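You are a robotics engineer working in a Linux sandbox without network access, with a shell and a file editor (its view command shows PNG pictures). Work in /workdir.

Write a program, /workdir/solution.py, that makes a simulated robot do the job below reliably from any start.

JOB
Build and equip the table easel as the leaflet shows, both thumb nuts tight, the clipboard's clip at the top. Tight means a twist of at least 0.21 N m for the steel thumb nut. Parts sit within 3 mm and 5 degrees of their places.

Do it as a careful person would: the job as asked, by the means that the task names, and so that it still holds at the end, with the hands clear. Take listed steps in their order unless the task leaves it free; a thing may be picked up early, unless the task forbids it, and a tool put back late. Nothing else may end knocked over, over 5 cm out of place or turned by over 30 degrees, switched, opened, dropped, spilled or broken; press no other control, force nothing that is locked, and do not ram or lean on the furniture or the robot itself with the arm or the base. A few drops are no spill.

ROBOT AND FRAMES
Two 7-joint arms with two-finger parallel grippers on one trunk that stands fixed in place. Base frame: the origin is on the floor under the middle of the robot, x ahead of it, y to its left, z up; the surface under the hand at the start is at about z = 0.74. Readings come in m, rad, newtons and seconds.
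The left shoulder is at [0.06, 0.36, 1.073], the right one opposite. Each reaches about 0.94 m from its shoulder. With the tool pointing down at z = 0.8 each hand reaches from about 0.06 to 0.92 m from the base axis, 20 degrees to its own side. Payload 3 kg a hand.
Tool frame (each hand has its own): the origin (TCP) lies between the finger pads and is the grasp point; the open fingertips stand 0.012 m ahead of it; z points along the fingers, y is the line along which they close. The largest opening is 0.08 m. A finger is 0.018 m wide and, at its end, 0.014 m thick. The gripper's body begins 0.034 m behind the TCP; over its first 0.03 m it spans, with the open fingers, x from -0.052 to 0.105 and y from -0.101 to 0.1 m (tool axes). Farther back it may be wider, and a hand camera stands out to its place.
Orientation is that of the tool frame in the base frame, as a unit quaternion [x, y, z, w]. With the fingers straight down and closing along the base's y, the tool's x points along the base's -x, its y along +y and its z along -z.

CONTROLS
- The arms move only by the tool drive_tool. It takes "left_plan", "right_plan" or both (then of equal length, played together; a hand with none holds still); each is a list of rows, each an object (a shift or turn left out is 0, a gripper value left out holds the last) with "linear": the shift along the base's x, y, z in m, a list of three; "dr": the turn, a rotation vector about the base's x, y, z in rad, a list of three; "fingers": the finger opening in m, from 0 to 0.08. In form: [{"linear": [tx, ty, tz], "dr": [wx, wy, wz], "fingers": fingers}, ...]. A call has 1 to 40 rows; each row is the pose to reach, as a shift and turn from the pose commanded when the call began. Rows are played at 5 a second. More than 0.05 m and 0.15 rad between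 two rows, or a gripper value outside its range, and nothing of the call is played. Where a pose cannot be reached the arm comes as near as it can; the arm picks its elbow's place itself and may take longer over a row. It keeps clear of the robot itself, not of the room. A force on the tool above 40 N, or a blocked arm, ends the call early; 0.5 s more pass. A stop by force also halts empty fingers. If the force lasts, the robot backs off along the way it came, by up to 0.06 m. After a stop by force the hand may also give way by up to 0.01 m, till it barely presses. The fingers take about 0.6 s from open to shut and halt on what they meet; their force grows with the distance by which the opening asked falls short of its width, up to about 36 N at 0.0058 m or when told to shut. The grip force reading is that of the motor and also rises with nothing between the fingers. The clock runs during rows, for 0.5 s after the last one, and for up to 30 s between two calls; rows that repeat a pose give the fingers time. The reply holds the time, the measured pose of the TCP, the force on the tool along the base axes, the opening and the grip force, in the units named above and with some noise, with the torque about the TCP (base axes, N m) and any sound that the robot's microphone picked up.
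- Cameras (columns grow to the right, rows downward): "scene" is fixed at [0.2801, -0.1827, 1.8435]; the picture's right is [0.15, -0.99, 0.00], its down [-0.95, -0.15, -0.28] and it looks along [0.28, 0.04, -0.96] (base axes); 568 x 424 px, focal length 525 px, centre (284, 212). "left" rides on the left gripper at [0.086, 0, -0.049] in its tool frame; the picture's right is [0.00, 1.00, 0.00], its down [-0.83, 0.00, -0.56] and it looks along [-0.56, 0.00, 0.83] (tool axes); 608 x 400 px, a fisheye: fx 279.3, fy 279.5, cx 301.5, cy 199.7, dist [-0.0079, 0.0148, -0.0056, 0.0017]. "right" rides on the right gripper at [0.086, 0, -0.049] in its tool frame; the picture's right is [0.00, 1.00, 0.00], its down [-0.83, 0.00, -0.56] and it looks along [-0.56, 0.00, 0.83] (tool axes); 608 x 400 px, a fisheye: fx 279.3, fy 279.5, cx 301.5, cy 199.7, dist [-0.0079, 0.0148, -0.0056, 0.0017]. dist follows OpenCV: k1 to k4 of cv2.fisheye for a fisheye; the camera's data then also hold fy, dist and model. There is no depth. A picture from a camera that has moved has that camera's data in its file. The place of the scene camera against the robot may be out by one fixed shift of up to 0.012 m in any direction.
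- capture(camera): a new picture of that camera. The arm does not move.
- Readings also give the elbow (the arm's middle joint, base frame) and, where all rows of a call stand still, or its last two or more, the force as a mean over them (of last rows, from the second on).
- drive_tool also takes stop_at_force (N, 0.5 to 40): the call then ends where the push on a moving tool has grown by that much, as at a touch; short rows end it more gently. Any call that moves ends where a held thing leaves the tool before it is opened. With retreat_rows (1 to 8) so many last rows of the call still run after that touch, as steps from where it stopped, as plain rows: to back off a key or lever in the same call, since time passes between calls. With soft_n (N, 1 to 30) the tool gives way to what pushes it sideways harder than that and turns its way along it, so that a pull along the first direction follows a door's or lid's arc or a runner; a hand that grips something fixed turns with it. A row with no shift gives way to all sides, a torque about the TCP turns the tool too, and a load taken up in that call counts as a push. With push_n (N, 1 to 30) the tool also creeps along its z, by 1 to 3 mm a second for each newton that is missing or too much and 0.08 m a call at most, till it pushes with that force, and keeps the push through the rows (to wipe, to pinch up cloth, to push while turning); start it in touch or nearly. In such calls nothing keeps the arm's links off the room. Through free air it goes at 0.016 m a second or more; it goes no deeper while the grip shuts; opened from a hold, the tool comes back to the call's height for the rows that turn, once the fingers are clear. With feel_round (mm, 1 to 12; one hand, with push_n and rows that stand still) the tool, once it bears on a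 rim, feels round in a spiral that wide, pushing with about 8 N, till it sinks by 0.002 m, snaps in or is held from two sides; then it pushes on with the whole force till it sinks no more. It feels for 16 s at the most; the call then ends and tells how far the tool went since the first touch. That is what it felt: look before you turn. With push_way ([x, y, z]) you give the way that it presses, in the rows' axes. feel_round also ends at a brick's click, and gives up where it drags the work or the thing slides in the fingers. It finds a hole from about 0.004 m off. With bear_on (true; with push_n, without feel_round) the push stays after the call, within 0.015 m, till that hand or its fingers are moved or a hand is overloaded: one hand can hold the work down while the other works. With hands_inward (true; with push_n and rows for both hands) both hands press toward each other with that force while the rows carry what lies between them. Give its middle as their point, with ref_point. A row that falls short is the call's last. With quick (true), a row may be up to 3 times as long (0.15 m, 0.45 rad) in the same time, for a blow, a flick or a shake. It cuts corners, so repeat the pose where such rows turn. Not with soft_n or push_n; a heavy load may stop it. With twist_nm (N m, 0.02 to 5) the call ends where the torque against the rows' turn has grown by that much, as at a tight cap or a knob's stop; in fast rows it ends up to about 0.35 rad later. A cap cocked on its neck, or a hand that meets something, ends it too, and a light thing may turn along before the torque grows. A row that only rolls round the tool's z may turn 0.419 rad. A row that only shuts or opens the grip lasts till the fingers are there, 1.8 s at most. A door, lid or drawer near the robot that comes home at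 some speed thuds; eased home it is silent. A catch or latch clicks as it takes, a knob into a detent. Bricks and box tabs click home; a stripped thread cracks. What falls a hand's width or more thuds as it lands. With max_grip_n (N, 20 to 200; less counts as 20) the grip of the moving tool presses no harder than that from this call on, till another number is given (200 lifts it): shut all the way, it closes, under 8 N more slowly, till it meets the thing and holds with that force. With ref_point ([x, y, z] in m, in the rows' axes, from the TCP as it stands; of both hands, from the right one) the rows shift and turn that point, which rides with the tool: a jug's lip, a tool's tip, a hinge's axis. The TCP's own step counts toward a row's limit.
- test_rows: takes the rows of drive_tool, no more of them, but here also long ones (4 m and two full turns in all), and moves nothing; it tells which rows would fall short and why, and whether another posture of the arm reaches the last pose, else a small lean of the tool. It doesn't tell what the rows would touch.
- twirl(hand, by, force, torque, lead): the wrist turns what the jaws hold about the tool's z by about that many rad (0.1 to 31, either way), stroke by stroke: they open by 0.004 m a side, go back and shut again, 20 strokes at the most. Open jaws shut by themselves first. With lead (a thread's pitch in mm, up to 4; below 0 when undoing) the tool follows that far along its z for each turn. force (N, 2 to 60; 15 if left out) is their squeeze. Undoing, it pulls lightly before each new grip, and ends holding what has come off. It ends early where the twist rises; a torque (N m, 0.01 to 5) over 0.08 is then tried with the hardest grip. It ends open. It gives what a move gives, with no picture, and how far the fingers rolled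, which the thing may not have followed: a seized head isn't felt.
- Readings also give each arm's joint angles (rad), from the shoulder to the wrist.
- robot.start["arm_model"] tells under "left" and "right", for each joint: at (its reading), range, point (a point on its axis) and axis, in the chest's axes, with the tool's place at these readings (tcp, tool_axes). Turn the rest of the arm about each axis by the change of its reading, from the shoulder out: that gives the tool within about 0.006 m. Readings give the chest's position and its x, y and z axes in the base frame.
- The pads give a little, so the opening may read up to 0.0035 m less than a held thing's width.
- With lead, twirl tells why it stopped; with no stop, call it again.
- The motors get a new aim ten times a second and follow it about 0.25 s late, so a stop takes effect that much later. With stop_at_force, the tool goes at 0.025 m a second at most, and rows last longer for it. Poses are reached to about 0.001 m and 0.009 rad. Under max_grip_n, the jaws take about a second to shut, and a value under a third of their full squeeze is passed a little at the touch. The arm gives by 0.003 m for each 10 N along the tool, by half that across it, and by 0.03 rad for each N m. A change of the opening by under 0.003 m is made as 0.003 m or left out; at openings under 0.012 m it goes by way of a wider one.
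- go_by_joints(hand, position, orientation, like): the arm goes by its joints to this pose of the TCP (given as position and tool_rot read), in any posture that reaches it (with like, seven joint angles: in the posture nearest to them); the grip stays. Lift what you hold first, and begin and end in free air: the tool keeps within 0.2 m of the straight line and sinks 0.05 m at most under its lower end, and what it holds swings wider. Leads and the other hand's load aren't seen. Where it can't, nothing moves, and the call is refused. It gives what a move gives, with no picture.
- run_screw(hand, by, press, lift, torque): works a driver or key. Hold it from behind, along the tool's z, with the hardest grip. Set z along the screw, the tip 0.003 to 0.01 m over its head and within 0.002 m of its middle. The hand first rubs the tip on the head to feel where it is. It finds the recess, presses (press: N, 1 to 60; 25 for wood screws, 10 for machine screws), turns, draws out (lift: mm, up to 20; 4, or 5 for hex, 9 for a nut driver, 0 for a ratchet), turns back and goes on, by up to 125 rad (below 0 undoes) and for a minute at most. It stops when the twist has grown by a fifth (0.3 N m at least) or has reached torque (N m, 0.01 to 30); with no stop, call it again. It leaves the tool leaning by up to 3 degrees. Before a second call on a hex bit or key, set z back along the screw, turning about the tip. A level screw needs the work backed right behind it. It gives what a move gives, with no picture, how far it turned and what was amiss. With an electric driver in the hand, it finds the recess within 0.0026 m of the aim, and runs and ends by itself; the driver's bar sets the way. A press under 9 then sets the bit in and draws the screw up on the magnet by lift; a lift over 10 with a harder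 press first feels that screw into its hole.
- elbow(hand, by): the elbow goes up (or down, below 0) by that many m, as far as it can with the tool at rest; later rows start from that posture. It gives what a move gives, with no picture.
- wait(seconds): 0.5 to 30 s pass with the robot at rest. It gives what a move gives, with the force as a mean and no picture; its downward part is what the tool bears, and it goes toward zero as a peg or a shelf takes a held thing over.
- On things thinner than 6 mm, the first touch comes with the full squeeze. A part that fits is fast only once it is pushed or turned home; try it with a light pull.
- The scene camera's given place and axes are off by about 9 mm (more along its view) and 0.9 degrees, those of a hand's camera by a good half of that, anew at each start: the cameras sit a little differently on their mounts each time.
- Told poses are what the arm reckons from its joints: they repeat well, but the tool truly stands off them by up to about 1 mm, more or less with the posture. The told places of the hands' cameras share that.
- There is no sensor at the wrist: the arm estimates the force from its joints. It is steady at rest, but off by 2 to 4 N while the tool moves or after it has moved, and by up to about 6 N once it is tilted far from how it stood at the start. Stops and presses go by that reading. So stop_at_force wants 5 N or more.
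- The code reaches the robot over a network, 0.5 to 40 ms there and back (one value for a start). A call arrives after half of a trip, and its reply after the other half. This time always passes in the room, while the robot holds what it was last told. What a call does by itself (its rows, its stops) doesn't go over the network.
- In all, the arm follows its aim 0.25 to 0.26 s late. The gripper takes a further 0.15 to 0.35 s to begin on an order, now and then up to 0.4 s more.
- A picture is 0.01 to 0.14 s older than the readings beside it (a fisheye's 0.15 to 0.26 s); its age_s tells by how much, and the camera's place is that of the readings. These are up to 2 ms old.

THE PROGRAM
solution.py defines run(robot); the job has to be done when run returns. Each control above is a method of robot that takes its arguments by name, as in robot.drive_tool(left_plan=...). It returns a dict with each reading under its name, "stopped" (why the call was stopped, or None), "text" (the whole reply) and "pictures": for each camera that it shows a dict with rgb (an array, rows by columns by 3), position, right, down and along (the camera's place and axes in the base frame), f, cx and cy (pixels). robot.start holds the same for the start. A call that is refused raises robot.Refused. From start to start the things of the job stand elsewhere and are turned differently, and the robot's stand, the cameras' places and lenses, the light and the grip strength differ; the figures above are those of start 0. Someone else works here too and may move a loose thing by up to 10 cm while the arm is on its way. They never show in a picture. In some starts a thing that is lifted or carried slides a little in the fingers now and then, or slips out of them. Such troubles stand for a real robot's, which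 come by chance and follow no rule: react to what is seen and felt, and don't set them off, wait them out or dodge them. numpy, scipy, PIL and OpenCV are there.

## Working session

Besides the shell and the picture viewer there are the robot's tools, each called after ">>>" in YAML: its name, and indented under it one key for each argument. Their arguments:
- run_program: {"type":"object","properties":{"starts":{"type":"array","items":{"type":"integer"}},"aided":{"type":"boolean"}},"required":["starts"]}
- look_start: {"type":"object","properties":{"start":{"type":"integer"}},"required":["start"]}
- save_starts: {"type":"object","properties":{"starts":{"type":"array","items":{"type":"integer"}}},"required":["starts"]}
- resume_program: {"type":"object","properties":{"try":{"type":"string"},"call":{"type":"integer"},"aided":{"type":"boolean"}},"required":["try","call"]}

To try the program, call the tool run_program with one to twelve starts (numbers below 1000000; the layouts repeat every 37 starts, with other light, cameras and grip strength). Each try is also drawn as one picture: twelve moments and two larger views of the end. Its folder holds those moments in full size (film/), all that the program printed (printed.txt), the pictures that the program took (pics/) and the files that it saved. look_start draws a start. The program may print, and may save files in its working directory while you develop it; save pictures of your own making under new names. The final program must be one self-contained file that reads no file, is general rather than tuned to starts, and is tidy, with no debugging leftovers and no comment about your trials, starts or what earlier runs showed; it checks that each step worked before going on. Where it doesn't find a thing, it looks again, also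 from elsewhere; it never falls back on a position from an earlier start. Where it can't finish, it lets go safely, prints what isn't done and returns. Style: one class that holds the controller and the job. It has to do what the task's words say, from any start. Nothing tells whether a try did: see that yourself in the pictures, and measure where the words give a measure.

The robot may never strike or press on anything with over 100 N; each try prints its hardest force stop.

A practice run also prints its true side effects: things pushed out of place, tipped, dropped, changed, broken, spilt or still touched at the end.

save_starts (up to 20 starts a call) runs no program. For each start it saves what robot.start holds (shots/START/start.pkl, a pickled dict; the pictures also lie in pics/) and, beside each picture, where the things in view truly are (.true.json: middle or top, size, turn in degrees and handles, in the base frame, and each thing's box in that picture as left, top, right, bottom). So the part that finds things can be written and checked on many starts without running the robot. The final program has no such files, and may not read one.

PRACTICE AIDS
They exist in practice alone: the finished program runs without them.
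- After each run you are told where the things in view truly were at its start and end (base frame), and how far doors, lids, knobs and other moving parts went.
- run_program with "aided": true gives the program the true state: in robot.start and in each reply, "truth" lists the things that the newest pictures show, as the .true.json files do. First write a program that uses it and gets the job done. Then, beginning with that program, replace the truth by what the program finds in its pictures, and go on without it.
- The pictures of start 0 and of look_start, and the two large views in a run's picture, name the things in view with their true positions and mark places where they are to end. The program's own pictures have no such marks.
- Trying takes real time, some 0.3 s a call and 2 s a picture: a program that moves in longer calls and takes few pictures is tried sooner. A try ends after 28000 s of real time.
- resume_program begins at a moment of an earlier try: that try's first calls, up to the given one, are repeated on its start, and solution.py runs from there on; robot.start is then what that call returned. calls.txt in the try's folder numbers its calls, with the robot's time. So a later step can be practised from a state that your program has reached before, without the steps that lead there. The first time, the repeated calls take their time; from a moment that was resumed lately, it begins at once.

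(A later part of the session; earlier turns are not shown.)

```bash
cd /workdir; cat src/e_control.py
```

```text
# ---------------------------------------------------------------- the robot and its job

class EaselJob:
    """Drives the robot, keeps track of the parts and builds the easel.

    A step that fails raises RuntimeError with the reason.
    """

    def __init__(self, robot):
        self.robot = robot
        start = robot.start
        self.arms = []
        for name, side in (("left", 1), ("right", -1)):
            shoulder = start["chest position"] + np.array(start["arm_model"][name]["point"][0]) @ start["chest axes"]
            self.arms.append(Record(name=name, side=side, shoulder=shoulder, load=None, parked=False))
        self.stand = self.plate = None
        self.things, self.lost, self.doubted, self.astray, self.restored, self.tight = [], [], [], [], [], set()
        self.ready = self.checked = False
        self.note(start)
        for arm in self.arms:
            arm.mount = inv(arm.tool) @ make_view(start["pictures"][arm.name]).T

    # ------------------------------------------------------------ moving

    def note(self, reply):
        for arm in self.arms:
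            rotation = Rotation.from_quat(reply[arm.name + "_tool_rot"]).as_matrix()
            arm.tool = pose(reply[arm.name + "_position"], rotation)
            arm.opening = reply[arm.name + "_gripper_width"]
            arm.force = np.array(reply[arm.name + "_wrist_force"])
            arm.moment = np.array(reply[arm.name + "_moment"])
            if arm.load:
                arm.load.T = arm.tool @ arm.load.in_hand
        if "thud" in reply.get("heard", ""):
            self.doubt_all()
        return reply

    def drive(self, arm, poses, fingers=None, **options):
        """Plays the poses as rows.  Gives the reason if the arm was stopped."""
        origin, arm.parked = arm.tool, False
        while poses:
            rows = []
            for T in poses[:40]:
                rotation = untwist(T @ inv(origin))[3:]
                if norm(rotation) > 2.9:
                    break
                rows.append({"linear": (T - origin)[:3, 3].tolist(), "dr": rotation.tolist()})
            if fingers is not None:
                rows[0]["fingers"] = float(np.clip(fingers, 0, OPEN))
            reply = self.note(self.robot.drive_tool(**{arm.name + "_plan": rows}, **options))
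            origin, poses, fingers = poses[len(rows) - 1], poses[len(rows):], None
            if arm.load and ("left the tool" in str(reply["stopped"]) or arm.opening < arm.load.width - 4 * MM):
                thing, arm.load = arm.load, None
                self.forget(thing)
                self.go(arm, shift(z=0.03) @ arm.tool, stride=0.01, fingers=thing.width + 0.01)
                raise RuntimeError(f"the {thing.kind} slipped out of the fingers")
            if reply["stopped"]:
                return reply["stopped"]
            if any("out of reach" in key for key in reply):
                return "out of reach"
        return None

    def go(self, arm, *goals, stride=0.04, rest=2, **options):
        """Goes through the goals in straight lines and comes to rest."""
        poses, start = [], arm.tool
        for goal in goals:
            poses += between(arm, start, goal, stride) + [goal]
            start = goal
        return self.drive(arm, poses + [start] * (rest - 1), **options)

    def set_fingers(self, arm, opening, **options):
        self.drive(arm, [arm.tool] * 3, opening, **options)

    def solids(self, *without):
        """All that stands in the way, but for the things named and those in the hands."""
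        skip = {id(thing) for thing in (*without, *(arm.load for arm in self.arms))}
        placed = [s for thing in self.things if id(thing) not in skip for s in moved(thing.T, SHAPES[thing.kind].solids)]
        return moved(self.stand, STAND.solids + [TABLE_TOP]) + moved(self.plate, PLATE.solids) + placed

    def gap(self, arm, T, opening, solids, limit=0.015):
        """What the hand and its load have to spare at a pose, up to a limit."""
        room = leeway(arm, T, opening, solids, limit)
        return min(room, distance(SHAPES[arm.load.kind], T @ arm.load.in_hand, solids, limit)) if arm.load else room

    def skim(self, arm, way, level, opening, solids):
        """The way between its two ends, raised to the level and over all that lies beneath; None if that isn't free or in reach."""
        flat, heights = [shift(z=-T[2, 3]) @ T for T in way], []
        if np.isinf([strain(arm, shift(z=level + rise) @ np.array(flat)) for rise in (0, 0.05, 0.1)]).all(0)[2:-2].any():
            return None
        ends = [(T, self.gap(arm, T, opening, solids) - 0.5 * MM) for T in (way[0], way[-1])]

        def apart(T, end):
            return norm((T - end)[:3, 3]) + 0.1 * norm(untwist(T @ inv(end))[3:])

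        def free(T, margin):
            return self.gap(arm, T, opening, solids) >= min(margin, *(room + 0.1 * apart(T, end) for end, room in ends))

        for T in flat:
            low, high = level, level if free(shift(z=level) @ T, 13 * MM) else level + 0.192
            while high - low > 4 * MM:
                middle = (low + high) / 2
                low, high = (low, middle) if free(shift(z=middle) @ T, 13 * MM) else (middle, high)
            heights.append(high)
        heights[0], heights[-1] = max(heights[0], way[0][2, 3]), max(heights[-1], way[-1][2, 3])
        steps_apart = np.abs(np.subtract.outer(*[np.arange(len(way))] * 2))
        heights = np.max(np.array(heights) - 0.018 * np.maximum(steps_apart - 1, 0), 1)
        heights = np.minimum(np.maximum.accumulate(heights), np.maximum.accumulate(heights[::-1])[::-1])
        corners = [way[0]] + [shift(z=z) @ T for z, T in zip(heights, flat)] + [way[-1]]
        dense = [T for A, B in zip(corners, corners[1:]) if apart(A, B) > 1e-6 for T in between(arm, A, B, 0.012, 0.065)]
        inner = [T for T in dense if min(apart(T, end) for end, _ in ends) > 0.02]
        if all(np.isfinite(strain(arm, T)) and free(T, 3 * MM) for T in inner):
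            return dense or [way[-1]]
        return None

    def route(self, arm, goal, opening):
        """A free way to the goal: for an empty hand well above the table, for a load as low as can be."""
        solids, start = self.solids(), arm.tool
        lower, higher = sorted((start[2, 3], goal[2, 3]))
        span = norm((goal - start)[:2, 3])
        levels = [lower] if arm.load else [max(higher, min(self.stand[2, 3] + 0.1, higher + 0.2 * span)), lower]
        for back, swerve, level in grid((0, 0.04, 0.1, 0.2), (0, 0.5, -0.5), levels):
            found = []
            for share in (0.5, 0.9, 0.1) if arm.load and not swerve else (0.5,):
                middle = blend(arm, start, goal, 0.5, share)
                middle = about(middle[:3, 3], turn(z=swerve)) @ middle
                middle[:2, 3] += back * unit((arm.shoulder - middle[:3, 3])[:2])
                way = [start] + between(arm, start, middle, 0.012, 0.065) + between(arm, middle, goal, 0.012, 0.065)
                found.append(self.skim(arm, way, level, opening, solids))
            if any(found):
                return min(filter(None, found), key=lambda poses: sum(T[2, 3] - lower + 0.01 for T in poses))
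        raise RuntimeError(f"the {arm.name} hand has no free way")

    def travel(self, arm, goal, fingers=None):
        """Takes a hand to a pose round all that is known, once the other hand is out of its way."""
        for other in self.arms:
            if other is not arm and not other.parked:
                self.park(other)
        self.follow(arm, goal, fingers)

    def follow(self, arm, goal, fingers=None):
        """Goes along a free way, the slower the less room there is, as the arm cuts corners."""
        opening, solids = max(fingers or 0, arm.opening), self.solids()
        poses = [arm.tool] + self.route(arm, goal, opening)
        strides = [max(6 * MM, self.gap(arm, T, opening, solids, 0.025 if arm.load else 0.045)) for T in poses]
        stopped = self.drive(arm, paced(poses, strides) + [goal] * 3, fingers)
        if stopped:
            raise RuntimeError(f"the {arm.name} hand didn't arrive: {stopped}")

    def park(self, arm):
        self.follow(arm, tool_pose((0.44, 0.52 * arm.side, 1.0), -UP, 0))
        arm.parked = True

    # ------------------------------------------------------------ looking

    def look(self, arm):
        view = make_view(self.robot.capture(camera=arm.name)["pictures"][arm.name])
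        view.tool, view.T = arm.tool, arm.tool @ arm.mount
        view.blinds = moved(arm.tool, finger_solids(arm.opening) + [PALM])
        return view

    def viewpoint(self, arms, target, distance, steep=0.7, unlike=()):
        """An arm and a pose from which its camera sees the target, from above rather, and not along the ways given."""
        solids, options = self.solids(), []
        for arm in arms:
            ray = arm.mount[:3, 2] + 0.15 * arm.mount[:3, 1]
            turns = np.array([turn(z=heading) @ turn(y=lean) @ DOWN for heading, lean in grid(np.arange(0, 360, 30), steps(36, 12)) * DEG])
            ways = turns[:, :3, :3] @ unit(ray)
            turns[:, :3, 3] = target - distance * ways - turns[:, :3, :3] @ arm.mount[:3, 3]
            cost = 2 * strain(arm, turns) + steep * np.arccos(-ways[:, 2].clip(-1, 1)) + np.arccos(-turns[:, 2, 2].clip(-1, 1))
            cost += 0.05 * norm(turns - arm.tool, axis=(1, 2)) + 0.3 * arm.parked
            cost += sum(4 * np.maximum(0.7 - norm(ways - way, axis=1), 0) for way in unlike)
            options += [(c, arm, T) for c, T in zip(cost, turns) if np.isfinite(c)]
        for _, arm, T in sorted(options, key=lambda option: option[0]):
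            blocked = hidden((T @ arm.mount)[:3, 3], target[None], [s for s in solids if clearance(target[None], [s]) > 3 * MM], 0)
            if not blocked[0] and self.gap(arm, T, OPEN, solids) > 8 * MM:
                return arm, T
        return None

    def look_at(self, target, distance, arms=None, **wishes):
        """A new view of the target; it comes from farther away if need be."""
        for extra in (0, 0.05, 0.12, 0.2):
            found = self.viewpoint(arms or [arm for arm in self.arms if not arm.load], np.asarray(target), distance + extra, **wishes)
            if found:
                arm, T = found
                self.travel(arm, T, None if arm.load else OPEN)
                return self.look(arm)
        raise RuntimeError("a place is out of the cameras' reach")

    def find_kit(self):
        """Finds the plate from above, then the cameras' true places on the hands."""
        kit = joined((np.eye(4), PLATE), *((T, SHAPES[kind]) for kind, T in RACKED))
        racked = kit.solids[len(PLATE.solids):]
        for x, y in ((0.46, 0.2), (0.54, 0.3), (0.42, 0.14)):
            views = []
            for arm in self.arms:
                self.go(arm, tool_pose((x, y * arm.side, 1.06), -UP, -0.25 * arm.side), rest=3, fingers=OPEN)
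            for arm in self.arms:
                views.append(self.look(arm))
                self.find_fingertips(arm, views[-1])
            guess = plate_guess(views, 0.765)
            poses = search(views, kit, [guess @ turn(z=a) for a in steps(12, 1.5) * DEG], grid(*[steps(0.06, 0.005)] * 2, [0]), width=2)
            found = best_fit(views, kit, poses, (15, 15, 10, 0.3, 0.3, 2), reaches=(6, 4, 3, 2))
            if found.support > 0.45:
                break
        else:
            raise RuntimeError("the kit wasn't found")
        self.stand = self.plate = levelled(found.T)
        self.things = [Record(kind=kind, T=self.stand @ T, seat=None, joint=None) for kind, T in RACKED + [("leaflet", place(140, -70))]]
        results, seen = [], []
        for arm, view in zip(self.arms, views):
            target = apply(self.plate, (-0.02, 0.04 * arm.side - 0.04, 0))
            shown = [view]
            for _ in range(2):
                shown.append(self.look_at(target, 0.24, [arm], unlike=[v.T[:3, 2] for v in shown[1:]]))
            results.append(calibrate(shown, self.plate, moved(self.plate, racked)))
            if results[-1].support < 0.6:
                raise RuntimeError(f"the {arm.name} camera couldn't be calibrated")
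            arm.mount = results[-1].mount
            seen += shown
        change = levelled((results[0].T + results[1].T) / 2) @ inv(self.stand)
        self.stand = self.plate = change @ self.stand
        for thing in self.things:
            thing.T = change @ thing.T
        poses = [self.stand @ place(170, -70, 0, yaw) for yaw in steps(9, 1.5)]
        poses = search(seen, LEAFLET, poses, grid(steps(0.06, 0.004), steps(0.18, 0.004), [0]), self.solids(self.things[-1]), width=2)
        found = best_fit(seen, LEAFLET, poses, (10, 10, 0.5, 0.1, 0.3, 2), self.solids(self.things[-1]), (6, 4, 3, 2))
        if found.support > 0.5:
            self.things[-1].T = found.T
        self.ready = True

    def find_fingertips(self, arm, view):
        """Shifts the camera on its mount so that the fingertips are where it sees them."""
        bare = Record(**{**vars(view), "blinds": []})
        poses = search([bare], FINGERTIPS, [arm.tool], grid(*[steps(0.021, 0.0015)] * 3), width=2)
        found = best_fit([bare], FINGERTIPS, poses, (3, 3, 3, 0.01, 0.01, 0.5))
        if found.support > 0.6:
            arm.mount = inv(found.T) @ view.T
            view.T = arm.tool @ arm.mount

    # ------------------------------------------------------------ finding loose parts

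    def missing(self):
        wanted = [joint.kind for joint in JOINTS]
        return {kind for kind in wanted if wanted.count(kind) > sum(thing.kind == kind for thing in self.things)}

    def forget(self, thing):
        self.things = [other for other in self.things if other is not thing]
        self.doubted = [other for other in self.doubted if other is not thing]
        self.lost.append(thing)
        if thing.joint:
            self.tight.discard(thing.joint.name)

    def lay(self, thing, T):
        """Notes where a loose thing lies; on the plate it rides along.  A tilted round one gets a level y axis."""
        if thing.kind in ROUND and abs(T[2, 2]) < 0.99:
            T = T @ turn(z=np.arctan2(T[2, 1], T[2, 0]))
        seat = inv(self.plate) @ T
        rides = clearance(apply(seat, middle_of(thing.kind))[None] * (1, 1, 0), PLATE.solids[:1]) < MM
        thing.T, thing.seat, thing.joint = T, seat if rides else None, None

    def adopt(self, kind, found, views):
        """Takes a fit for a missing part if it is sure or if a closer look bears it out."""
        def fits_in(T):
            others = [s for thing in self.things for s in moved(thing.T, SHAPES[thing.kind].solids)]
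            middle = apply(T, middle_of(kind))
            return clearance(middle[None], others) > 2 * MM and clearance(middle[None], self.solids()) > -2 * MM

        if kind not in self.missing() or found.support < 0.55 or not fits_in(found.T):
            return
        spot = apply(found.T, middle_of(kind))
        views = showing(views, spot, self.solids())
        ways = [unit(spot - view.T[:3, 3]) for view in views]
        spread = max((angle_between(a, b) for a in ways for b in ways), default=0)
        if found.support < 0.88 or found.count < 30 or spread < 0.3 or found.T[2, 2] < 0.995:
            closer = []
            for _ in range(2):
                closer.append(self.look_at(spot, 0.16 if kind in ROUND else 0.22, unlike=[view.T[:3, 2] for view in closer]))
                found = (identify(kind, spot, closer, self.solids(), span=8 * MM) if kind in ROUND
                         else fit(closer, SHAPES[kind], found.T, (4, 4, 4, 5, 5, 3), self.solids(), (6, 4, 3, 2, 1.5)))
                self.trace("closer " + kind, closer[0], SHAPES[kind], found, found.T, self.solids())
                if found.support < 0.55:
                    return
            if found.support < 0.7 or found.count < 20 or not fits_in(found.T):
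                return
        self.trace("found", kind, mm(inv(self.stand) @ found.T), round(found.support, 2), round(found.count))
        self.things.append(Record(kind=kind))
        self.lay(self.things[-1], found.T)

    def spot_parts(self, views):
        """Adds the missing parts that the views show: first those that stand upright."""
        for thing in self.lost:
            if thing.kind in self.missing() - ROUND:
                near = sorted(views, key=lambda view: norm((view.T - thing.T)[:3, 3]))[:2]
                for found in sorted(trace_long_part(thing, near, self.solids()), key=lambda found: -found.support)[:4]:
                    self.adopt(thing.kind, found, near)
        for may_tilt, least in ((False, 0.8), (True, 0.55)):
            solids, tried, fits = self.solids(), [], []
            patches = [patch for view in views for patch in strange_patches(view, solids, self.missing() & ROUND)]
            for patch in sorted(patches, key=lambda patch: patch.odds):
                earlier = [other.spot for other in tried if other.kind == patch.kind]
                if len(earlier) < 14 and all(norm(spot - patch.spot) > 8 * MM for spot in earlier):
                    tried.append(patch)
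                    fits.append((patch.kind, identify(patch.kind, patch.spot, showing(views, patch.spot, solids), solids, may_tilt)))
            for kind, found in sorted(fits, key=lambda item: -item[1].support * item[1].count / (item[1].count + 4))[:14]:
                if found.support > least:
                    self.adopt(kind, found, views)

    def find_missing(self):
        """Looks where lost parts were last, then over the whole mat and beyond it."""
        last = [apply(thing.T, middle_of(thing.kind)) for thing in self.lost]
        front = [(-120, -200), (-160, 0), (-150, 200), (-140, 400), (20, 277), (30, -230), (-150, -350)]
        wider = [(120, 420), (-120, 520), (100, 180), (-30, 0), (-210, 100), (-210, -100), (130, -200), (-120, -520), (60, -480)]
        for targets, distance in ((last, 0.2), (last, 0.28), (front, 0.26), (wider, 0.26), (front, 0.2)):
            views = []
            for target in targets if self.missing() else []:
                target = target if len(target) == 3 else apply(self.stand, np.array([*target, MAT]) * MM)
                target = np.r_[target[:2], max(self.stand[2, 3] + MAT * MM, floor_under(target, self.solids()))]
                views.append(self.look_at(target, distance))
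            if views:
                self.spot_parts(views)
        if self.missing():
            raise RuntimeError("not found: " + ", ".join(sorted(self.missing())))
        self.lost = []
```

```bash
cd /workdir; cat src/f_handle.py
```

```text
    # ------------------------------------------------------------ planning

    def jaws_for(self, arm, T, width, solids):
        """The widest useful opening with which the hand can come in to a grip, or None."""
        if all(leeway(arm, T @ shift(z=-back), width + 4 * MM, solids) >= 0 for back in (0, 0.012, 0.03)):
            for spare in (16 * MM, 10 * MM, 6 * MM):
                if all(leeway(arm, T @ shift(z=-back), width + spare, solids) >= 0 for back in (0, 0.012, 0.03)):
                    return width + spare
            return width + 4 * MM
        return None

    def plan(self, thing, goal, start=None, arms=None, without=()):
        """The easiest way for one hand to take a thing and set it down at a goal, or None.

        With a start the thing is taken as lying there.  If it is in a hand, that grip is kept.
        """
        holder = next((arm for arm in self.arms if arm.load is thing and start is None), None)
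        table = [Record(T=inv(thing.in_hand), width=holder.opening, cost=0)] if holder else GRIPS[thing.kind]
        poses = np.array([thing.T if start is None else start] + [goal @ S for S in alike(thing.kind)])
        tools = shift(z=1.5 * MM if holder else 0) @ poses[:, None] @ np.array([grip.T for grip in table])
        slant = np.arccos(-tools[..., 2, 2].clip(-1, 1))
        solids, options, known = self.solids(thing, *without), [], {}
        for arm in [holder] if holder else arms or self.arms:
            effort = strain(arm, tools) + strain(arm, shift(z=0.04) @ tools) + np.where(slant < 64 * DEG, 0.5 * slant ** 2, np.inf)
            total = effort[1:] + (0.1 * norm(tools[1:] - tools[0], axis=(2, 3)) if holder else effort[0])
            total += np.array([grip.cost for grip in table]) + 0.1 * arm.parked
            options += [(total[i, g], arm, i + 1, g) for i, g in np.argwhere(np.isfinite(total))]

        def jaws(arm, i, g):
            key = arm.name, (tools[i, g].round(5) + 0.0).tobytes()
            if key not in known:
                around = solids + moved(poses[i], SHAPES[thing.kind].solids) * (not holder)
                known[key] = self.jaws_for(arm, tools[i, g], table[g].width, around)
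            return known[key]

        for cost, arm, i, g in sorted(options, key=lambda option: option[0]):
            opening = holder.opening if holder else jaws(arm, 0, g)
            if opening and jaws(arm, i, g):
                return Record(cost=cost, thing=thing, arm=arm, grip=table[g], goal=poses[i], jaws=opening, release=jaws(arm, i, g))
        return None

    # ------------------------------------------------------------ measuring

    def in_view(self, *without):
        """All that can hide something from a camera."""
        held = [arm.load for arm in self.arms if arm.load and not any(arm.load is thing for thing in without)]
        return self.solids(*without) + [s for thing in held for s in moved(thing.T, SHAPES[thing.kind].solids)]

    def mounted(self, *names):
        """The parts that are in their joints: all, or those of the joints named."""
        return [thing for thing in self.things if thing.joint and (not names or thing.joint.name in names)]

    def doubt_all(self):
        """Marks for a check all parts that merely lie on the easel and aren't covered by the clipboard."""
        covered = ("middle slat", "top slat") if self.mounted("clipboard") else ()
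        self.doubted = [thing for thing in self.mounted() if thing.joint.hosts and thing.joint.name not in covered]

    def set_plate(self, T):
        self.plate = T
        for thing in self.things:
            if thing.seat is not None:
                thing.T = T @ thing.seat

    def measure_easel(self, view, span=0.015):
        """Corrects the pose of the plate with all that is on it, if the view shows enough of them.

        If it has been pushed it is looked for within the span.
        """
        parts = self.mounted()
        easel = joined((np.eye(4), PLATE), *((thing.seat, SHAPES[thing.kind]) for thing in parts))
        others = [s for s in self.in_view(*parts) if min(norm(s.middle - apply(self.plate, own.middle)) for own in PLATE.solids) > 1e-6]
        if len(visible_edges(view, easel, self.plate, others)) < 120:
            return
        flat, spread = shift(z=self.stand[2, 3] - self.plate[2, 3]) @ levelled(self.plate), (2, 2, 0.8, 0.2, 0.2, 0.7)
        found = fit([view], easel, self.plate, spread, others, (6, 4, 2.5, 1.5), prior=flat)
        if found.support < 0.62:
            pivot = view.tool[:3, 3] if span < 0.02 else flat[:3, 3]
            poses = [about(pivot, turn(z=a)) @ flat for a in steps(10 + 100 * span, 1) * DEG]
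            poses = search([view], easel, poses, grid(*[steps(span, max(1.5 * MM, span / 24))] * 2, [0]), others, 2)
            found = max(found, best_fit([view], easel, poses, spread, others, (5, 3, 2, 1.5)), key=lambda result: result.support)
        self.trace("easel", view, easel, found, self.plate, others)
        if found.support < 0.43:
            self.astray.append(view.T[:3, 2])
            raise RuntimeError("the easel isn't seen where it was")
        if self.plate_offset(found.T) > 0.015:
            self.doubt_all()
        self.astray = []
        self.set_plate(found.T)

    def measure_load(self, arm, view):
        """Corrects the pose of a held part.  It is taken to sit fast unless it has plainly slid or turned between the pads."""
        thing = arm.load
        model, others, loose = joined((thing.in_hand, SHAPES[thing.kind])), self.in_view(thing), (2, 0.5, 1, 0.5, 3, 0.5)
        found = fit([view], model, arm.tool, (0.6, 0.15, 0.12, 0.25, 0.35, 0.3), others, (4, 2.5, 1.5))
        if found.support < 0.8 or norm((found.T - arm.tool)[:3, 3]) > 0.9 * MM:
            shifts = grid(steps(0.016, 0.001), [0], np.arange(-0.004, 0.016, 0.001)) @ arm.tool[:3, :3].T
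            poses = search([view], model, [arm.tool @ turn(y=a) for a in steps(30, 3) * DEG], shifts, others, keep=5)
            for starts, reaches in (([arm.tool], (6, 4, 2.5, 1.5)), (poses, (4, 2.5, 1.5))):
                slid = best_fit([view], model, starts, loose, others, reaches)
                found = slid if slid.support > found.support + 0.06 and slid.count > found.count else found
        self.trace("load", view, model, found, arm.tool, others)
        if found.support < 0.5:
            raise RuntimeError(f"the {thing.kind} isn't seen in the hand")
        thing.T = found.T @ thing.in_hand
        thing.in_hand = inv(arm.tool) @ thing.T

    def measure_thing(self, thing, views, spread=(3, 3, 0.7, 0.7, 0.7, 2), reaches=(6, 4, 2.5, 1.5)):
        """Corrects the pose of a thing.  Tells whether it was seen."""
        found = fit(views, SHAPES[thing.kind], thing.T, spread, self.in_view(thing), reaches)
        self.trace(thing.kind, views[0], SHAPES[thing.kind], found, thing.T, self.in_view(thing))
        if found.support > 0.6:
            thing.T = found.T
        return found.support > 0.6

    def check_place(self, thing, arm):
        """Makes sure that a loose thing lies where it is thought to be; else it counts as lost."""
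        if not self.measure_thing(thing, [self.look(arm)]):
            self.forget(thing)
            raise RuntimeError(f"the {thing.kind} isn't where it was")
        self.lay(thing, thing.T)

    def seat_of(self, joint, like=None):
        """Where a joint's part belongs, given where its hosts are; of the equal poses the one most like that given."""
        seat = self.plate @ joint.seat
        hosts = self.mounted(*joint.hosts) if joint.hosts else []
        if hosts:
            offsets, pins = [], []
            for host in hosts:
                nominal = min((self.plate @ host.joint.seat @ S for S in alike(host.kind)), key=lambda T: norm(T - host.T))
                pins.append((0, host.joint.seat[1, 3], 0))
                offsets.append(apply(inv(seat) @ host.T @ inv(nominal) @ seat, pins[-1]) - pins[-1])
            yaw = (offsets[-1][0] - offsets[0][0]) / (pins[0][1] - pins[-1][1]) if len(hosts) > 1 else 0
            seat = seat @ pose(np.mean(offsets, 0)) @ turn(z=yaw)
        if like is not None and joint.kind in ROUND:
            return seat @ turn(z=yaw_of(inv(seat) @ like))
        return seat if like is None else min((seat @ S for S in alike(joint.kind)), key=lambda T: norm(T - like))

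    def measure_seat(self, joint, view):
        """Corrects the poses of the easel and of the parts that carry a joint."""
        self.measure_easel(view)
        for host in self.mounted(*joint.hosts) if joint.hosts else []:
            if self.measure_thing(host, [view], (0.6, 0.6, 0.3, 0.5, 0.2, 0.3), (4, 2.5, 1.5)):
                host.seat = inv(self.plate) @ host.T
            elif joint.kind == "peg":
                self.doubted.append(host)
                raise RuntimeError(f"the {host.joint.name} isn't seen in its place")

    def measure_joint(self, joint, arm):
        """Measures the held part and, unless that hides it, its seat in the same picture.  Gives the seat."""
        view = self.look(arm)
        if joint.kind != "clipboard":
            self.measure_seat(joint, view)
        self.measure_load(arm, view)
        return self.seat_of(joint, arm.load.T)

    def misfit(self, thing, joint):
        """How far a part is from its seat, as a share of what is allowed."""
        error = untwist(inv(self.seat_of(joint, thing.T)) @ thing.T)
        self.trace("sits", error)
        if joint.kind == "nut":
            error[2] = max(0, error[2] - 3.5 * MM) if error[2] > 0 else min(0, error[2] + joint.seat[2, 3] - NUT_SEAT)
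        return max(norm(error[:3]) / (2.4 * MM), norm(error[3:]) / (4 * DEG))

    def sits_well(self, thing, joint, views):
        """Whether the views show a part in its joint."""
        spread = (1, 1, 1, 1, 1, 1) if len(views) == 1 else (2, 2, 2, 3, 3, 2)
        return self.measure_thing(thing, views, spread) and self.misfit(thing, joint) < 1

    def verify(self, thing, joint, views):
        """Checks that a part is in its joint, with up to two closer looks; else it counts as lost, with all that it carries."""
        expected = thing.T
        for looks in range(3):
            if views and self.sits_well(thing, joint, views):
                seat = inv(self.plate) @ self.seat_of(joint, thing.T)
                thing.joint, thing.seat = joint, thing.seat if joint.name in self.tight else seat
                return self.set_plate(self.plate)
            if looks < 2:
                thing.T, reach = expected, 0.16 if thing.kind in ROUND else 0.24
                views = [self.look_at(apply(expected, middle_of(thing.kind)), reach, unlike=[view.T[:3, 2] for view in views])] + views[:looks]
                self.measure_easel(views[0])
        for other in [thing] + [other for other in self.mounted() if joint.name in other.joint.hosts]:
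            self.forget(other)
        raise RuntimeError(f"the {joint.name} doesn't sit in its place")

    def trace(self, *items):
        pass

    # ------------------------------------------------------------ handling

    def creep(self, arm, goal, force=6, stride=1.5 * MM):
        """Goes slowly to a pose.  Tells whether something stopped the hand."""
        return bool(self.go(arm, goal, stride=stride, rest=2, stop_at_force=force))

    def pick(self, plan):
        arm, grip, thing = plan.arm, plan.grip, plan.thing
        self.travel(arm, thing.T @ grip.T @ shift(z=-0.035), plan.jaws)
        self.check_place(thing, arm)
        goal = thing.T @ grip.T
        self.go(arm, goal @ shift(z=-0.028), rest=1)
        if self.creep(arm, goal, 8, 5 * MM) and norm((arm.tool - goal)[:3, 3]) > 2 * MM:
            self.go(arm, arm.tool @ shift(z=-0.035), stride=0.012)
            self.forget(thing)
            raise RuntimeError(f"the hand met something at the {thing.kind}")
        self.set_fingers(arm, 0, max_grip_n=grip.force)
        if not -4.5 * MM < arm.opening - grip.width < 3 * MM:
            self.release(arm, plan.jaws)
            self.forget(thing)
            raise RuntimeError(f"the {thing.kind} wasn't caught")
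        thing.in_hand = inv(arm.tool) @ thing.T
        thing.in_hand[1, 3] = inv(grip.T)[1, 3]
        arm.load, thing.seat, thing.width, thing.tries = thing, None, arm.opening, 0
        out = thing.T[:3, 2] if thing.T[2, 2] > 0.9 else UP
        self.go(arm, pose(0.018 * out) @ arm.tool, stride=6 * MM, rest=3)
        self.measure_load(arm, self.look(arm))

    def aim(self, arm, goal):
        """The tool's pose that puts its load at a goal."""
        return goal @ inv(arm.load.in_hand)

    def release(self, arm, opening):
        arm.load = None
        self.set_fingers(arm, opening)
        self.go(arm, arm.tool @ shift(z=-0.035), stride=0.012, rest=3)

    def set_down(self, plan):
        """Puts the held thing on a free spot.  If it is let go at a tilt it has to be found anew."""
        arm, thing = plan.arm, plan.thing
        self.travel(arm, self.aim(arm, shift(z=0.016) @ plan.goal))
        self.measure_load(arm, self.look(arm))
        self.go(arm, self.aim(arm, shift(z=0.008) @ plan.goal), stride=5 * MM, rest=1)
        self.creep(arm, self.aim(arm, shift(z=-0.5 * MM) @ plan.goal))
        self.release(arm, plan.release)
        self.lay(thing, plan.goal)
        if plan.goal[2, 2] < 0.99:
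            self.forget(thing)
        else:
            self.check_place(thing, arm)

    def hover(self, joint, arm, above):
        """Brings the held part to a pose given in its seat's frame, measuring both anew after each move.  Gives the seat."""
        for _ in range(5):
            seat = self.measure_joint(joint, arm)
            error = untwist(inv(seat @ above) @ arm.load.T)
            self.trace("error", error)
            if norm(error[:2]) < 0.55 * MM and norm(error[3:]) < 0.7 * DEG and -1.5 * MM < error[2] < 4 * MM:
                break
            if norm(error[3:]) > 5 * DEG and not self.plan(arm.load, seat):
                raise RuntimeError(f"the {joint.kind} has turned in the fingers")
            self.go(arm, self.aim(arm, seat @ above), stride=5 * MM, rest=3)
        return seat

    def press_in(self, joint, arm, seat):
        """Lowers the held part into its seat; where it catches on the rim it is felt in."""
        for force in (6, 9):
            self.creep(arm, self.aim(arm, seat @ shift(z=-MM)), force)
            self.trace("after", untwist(inv(seat) @ arm.load.T), arm.force)
            if (inv(seat) @ arm.load.T)[2, 3] < 1.8 * MM:
                return
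        self.drive(arm, [arm.tool] * 2, push_n=8, push_way=(-seat[:3, 2]).tolist(), feel_round=3)
        self.trace("felt", untwist(inv(seat) @ arm.load.T), self.robot.last["text"][-300:], arm.force)

    def ease_in(self, joint, arm, seat):
        """Lowers a peg step by step, as the slat's free end bears no force.  Gives up as soon as the slat is seen to tip."""
        slat = self.mounted(*joint.hosts)[0]
        fulcrum = seat @ place(0, -np.sign(joint.seat[1, 3]) * 31, -1)
        model = joined((inv(fulcrum) @ slat.T, SHAPES[slat.kind]))
        for depth in np.array([-0.5, 0.7, 1.9, 3.1, 4.3]) * MM:
            self.go(arm, self.aim(arm, seat @ shift(z=joint.entry - depth)), stride=1.5 * MM, rest=3)
            view, others = self.look(arm), self.in_view(slat)
            found = best_fit([view], model, [fulcrum @ turn(x=a) for a in steps(3, 1.5) * DEG], (0.5, 0.5, 0.15, 2, 0.2, 0.3), others)
            self.trace("tip", view, model, found, fulcrum, others)
            self.trace("step", untwist(inv(seat) @ arm.load.T), arm.force)
            if found.support < 0.6 or abs(untwist(inv(fulcrum) @ found.T)[3]) > 1.3 * DEG:
                self.go(arm, pose((depth + 4 * MM) * seat[:3, 2]) @ arm.tool, stride=MM, rest=3)
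                return False
        self.go(arm, self.aim(arm, seat @ shift(z=0.6 * MM)), stride=1.5 * MM, rest=3)
        return True

    def insert(self, joint, plan):
        """Puts the held part into its seat.

        Further tries with a peg are shifted along the line of sight, where the picture tells least.
        The clipboard comes down a little short of the lip and is slid against it.
        """
        arm, thing = plan.arm, plan.thing
        aside = shift(x=2.5 * MM if joint.kind == "clipboard" else 0)
        above = aside @ shift(z=joint.entry + 4 * MM)
        self.travel(arm, self.aim(arm, plan.goal @ above @ shift(z=3 * MM)))
        for offset in np.array([0, 0, 1, -1, 2, -2]) * MM:
            seat = self.hover(joint, arm, above)
            if joint.kind != "peg":
                self.press_in(joint, arm, seat @ aside)
            elif not self.ease_in(joint, arm, pose(offset * np.cross(arm.tool[:3, 1], -seat[:3, 2])) @ seat):
                continue
            if joint.kind == "clipboard":
                self.go(arm, self.aim(arm, seat @ shift(x=-0.5 * MM)), stride=MM)
            seat = self.measure_joint(joint, arm)
            error = untwist(inv(seat) @ thing.T)
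            self.trace("seated", error)
            if error[2] < (3.5 if joint.kind == "nut" else 2.2) * MM and norm(error[:2]) < 2.5 * MM and norm(error[3:]) < 3 * DEG:
                return seat
            self.go(arm, self.aim(arm, seat @ above @ shift(*error[:2], 2 * MM)), stride=4 * MM, rest=3)
        raise RuntimeError(f"the {joint.name} didn't go into its seat")

    def mount(self, joint, plan):
        """Puts a part into its joint and checks that it sits there."""
        arm, thing = plan.arm, plan.thing
        if not arm.load:
            if joint.kind == "clipboard":
                self.travel(arm, plan.goal @ plan.grip.T @ shift(z=-0.05), OPEN)
                self.measure_seat(joint, self.look(arm))
            self.pick(plan)
            plan = self.plan(thing, self.seat_of(joint))
            if not plan:
                raise RuntimeError(f"the {thing.kind} doesn't lie well in the fingers")
        seat = self.insert(joint, plan)
        self.release(arm, plan.release)
        self.lay(thing, seat)
        views = [] if joint.kind == "clipboard" else [self.look(arm)]
        for view in views:
            self.measure_easel(view)
        self.verify(thing, joint, views)

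    # ------------------------------------------------------------ the nuts

    def stroke(self, arm, axis, solids):
        """The best run of tool poses, in the frame of a nut on an axis, through which a hand can turn it clockwise."""
        best = None
        for lean in (0, 5, -5, 10, -10):
            tools = np.array([place(yaw=-a) @ shift(z=NUT_GRIP) @ turn(y=lean * DEG) @ DOWN for a in np.arange(0, 720, 7.5)])
            effort = strain(arm, axis @ tools)
            able = [np.isfinite(e) and leeway(arm, axis @ T, 36 * MM, solids) >= -MM for e, T in zip(effort[:48], tools)] * 2
            for first in range(48):
                count = (able[first:first + 23] + [False]).index(False)
                if count >= 8:
                    cost = 30 / count + effort[first:first + count].mean() + (lean / 7) ** 2
                    if not best or cost < best.cost:
                        best = Record(cost=cost, arm=arm, tools=tools[first:first + count])
        return best

    def tighten(self, nut):
        """Runs a nut down its stud stroke by stroke.

        It is tight once it stands on its washer and three strokes in a row have at once met a twist
        well above the one asked for, or once the pads have slipped round it for two turns.
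        """
        stud = nut.joint.seat[:2, 3]
        plans = [self.stroke(arm, self.plate @ shift(*stud, NUT_SEAT), self.solids(nut)) for arm in self.arms]
        if not any(plans):
            raise RuntimeError(f"no hand can turn the {nut.joint.name}")
        plan = min(filter(None, plans), key=lambda plan: plan.cost)
        arm, height, firm, slipped, axis = plan.arm, nut.seat[2, 3], 0, 0.0, None
        self.trace("stroke", arm.name, len(plan.tools), mm(plan.tools[0] @ DOWN))
        self.travel(arm, self.plate @ shift(*stud, height + 0.02) @ plan.tools[0], 36 * MM)
        for _ in range(70):
            view = self.look(arm)
            self.measure_easel(view)
            if not self.measure_thing(nut, [view], (0.3, 0.3, 0.7 if axis is not None else 2, 0.1, 0.1, 0), (5, 3, 2, 1.5)):
                self.release(arm, 36 * MM)
                self.doubted.append(nut)
                raise RuntimeError(f"the {nut.joint.name} isn't seen on its stud")
            height = np.clip((inv(self.plate) @ nut.T)[2, 3], NUT_SEAT, STUD_TOP * MM)
            nut.seat = shift(*stud, height)
            if height < NUT_SEAT + 1.5 * MM and (firm >= 3 or slipped > 4 * np.pi):
                break
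            if axis is None or norm(apply(self.plate, (*stud, 0))[:2] - axis[:2, 3]) > 2 * MM:
                axis = self.plate @ shift(*stud) if axis is None else pose(apply(self.plate, (*stud, 0)), axis[:3, :3])
                self.go(arm, axis @ shift(z=height) @ plan.tools[0], stride=5 * MM)
            self.set_fingers(arm, 0, max_grip_n=200)
            start = heading_of(arm, arm.tool)
            rows = [axis @ shift(z=max(NUT_SEAT, height - 0.5 * MM) - 0.02 * i * PITCH) @ T for i, T in enumerate(plan.tools[1:])]
            stopped = self.drive(arm, rows[:7] if firm else rows, twist_nm=0.42 if firm >= 2 else 0.3)
            turned = start - heading_of(arm, arm.tool)
            self.trace("turned", round(turned, 2), round(height / MM, 1), arm.moment[2], bool(stopped), firm, round(slipped, 1))
            firm = firm + 1 if stopped and turned < 0.8 else 0
            slipped += turned * (height < NUT_SEAT + 0.7 * MM)
            self.drive(arm, [arm.tool] * 2, 36 * MM)
            nut.seat = shift(*stud, max(NUT_SEAT, height - PITCH * turned / (2 * np.pi)))
            self.go(arm, axis @ shift(z=nut.seat[2, 3]) @ plan.tools[0], rest=3)
        else:
            raise RuntimeError(f"the {nut.joint.name} didn't get tight")
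        self.tight.add(nut.joint.name)
        self.go(arm, shift(z=0.03) @ arm.tool, stride=0.01, rest=3)
```

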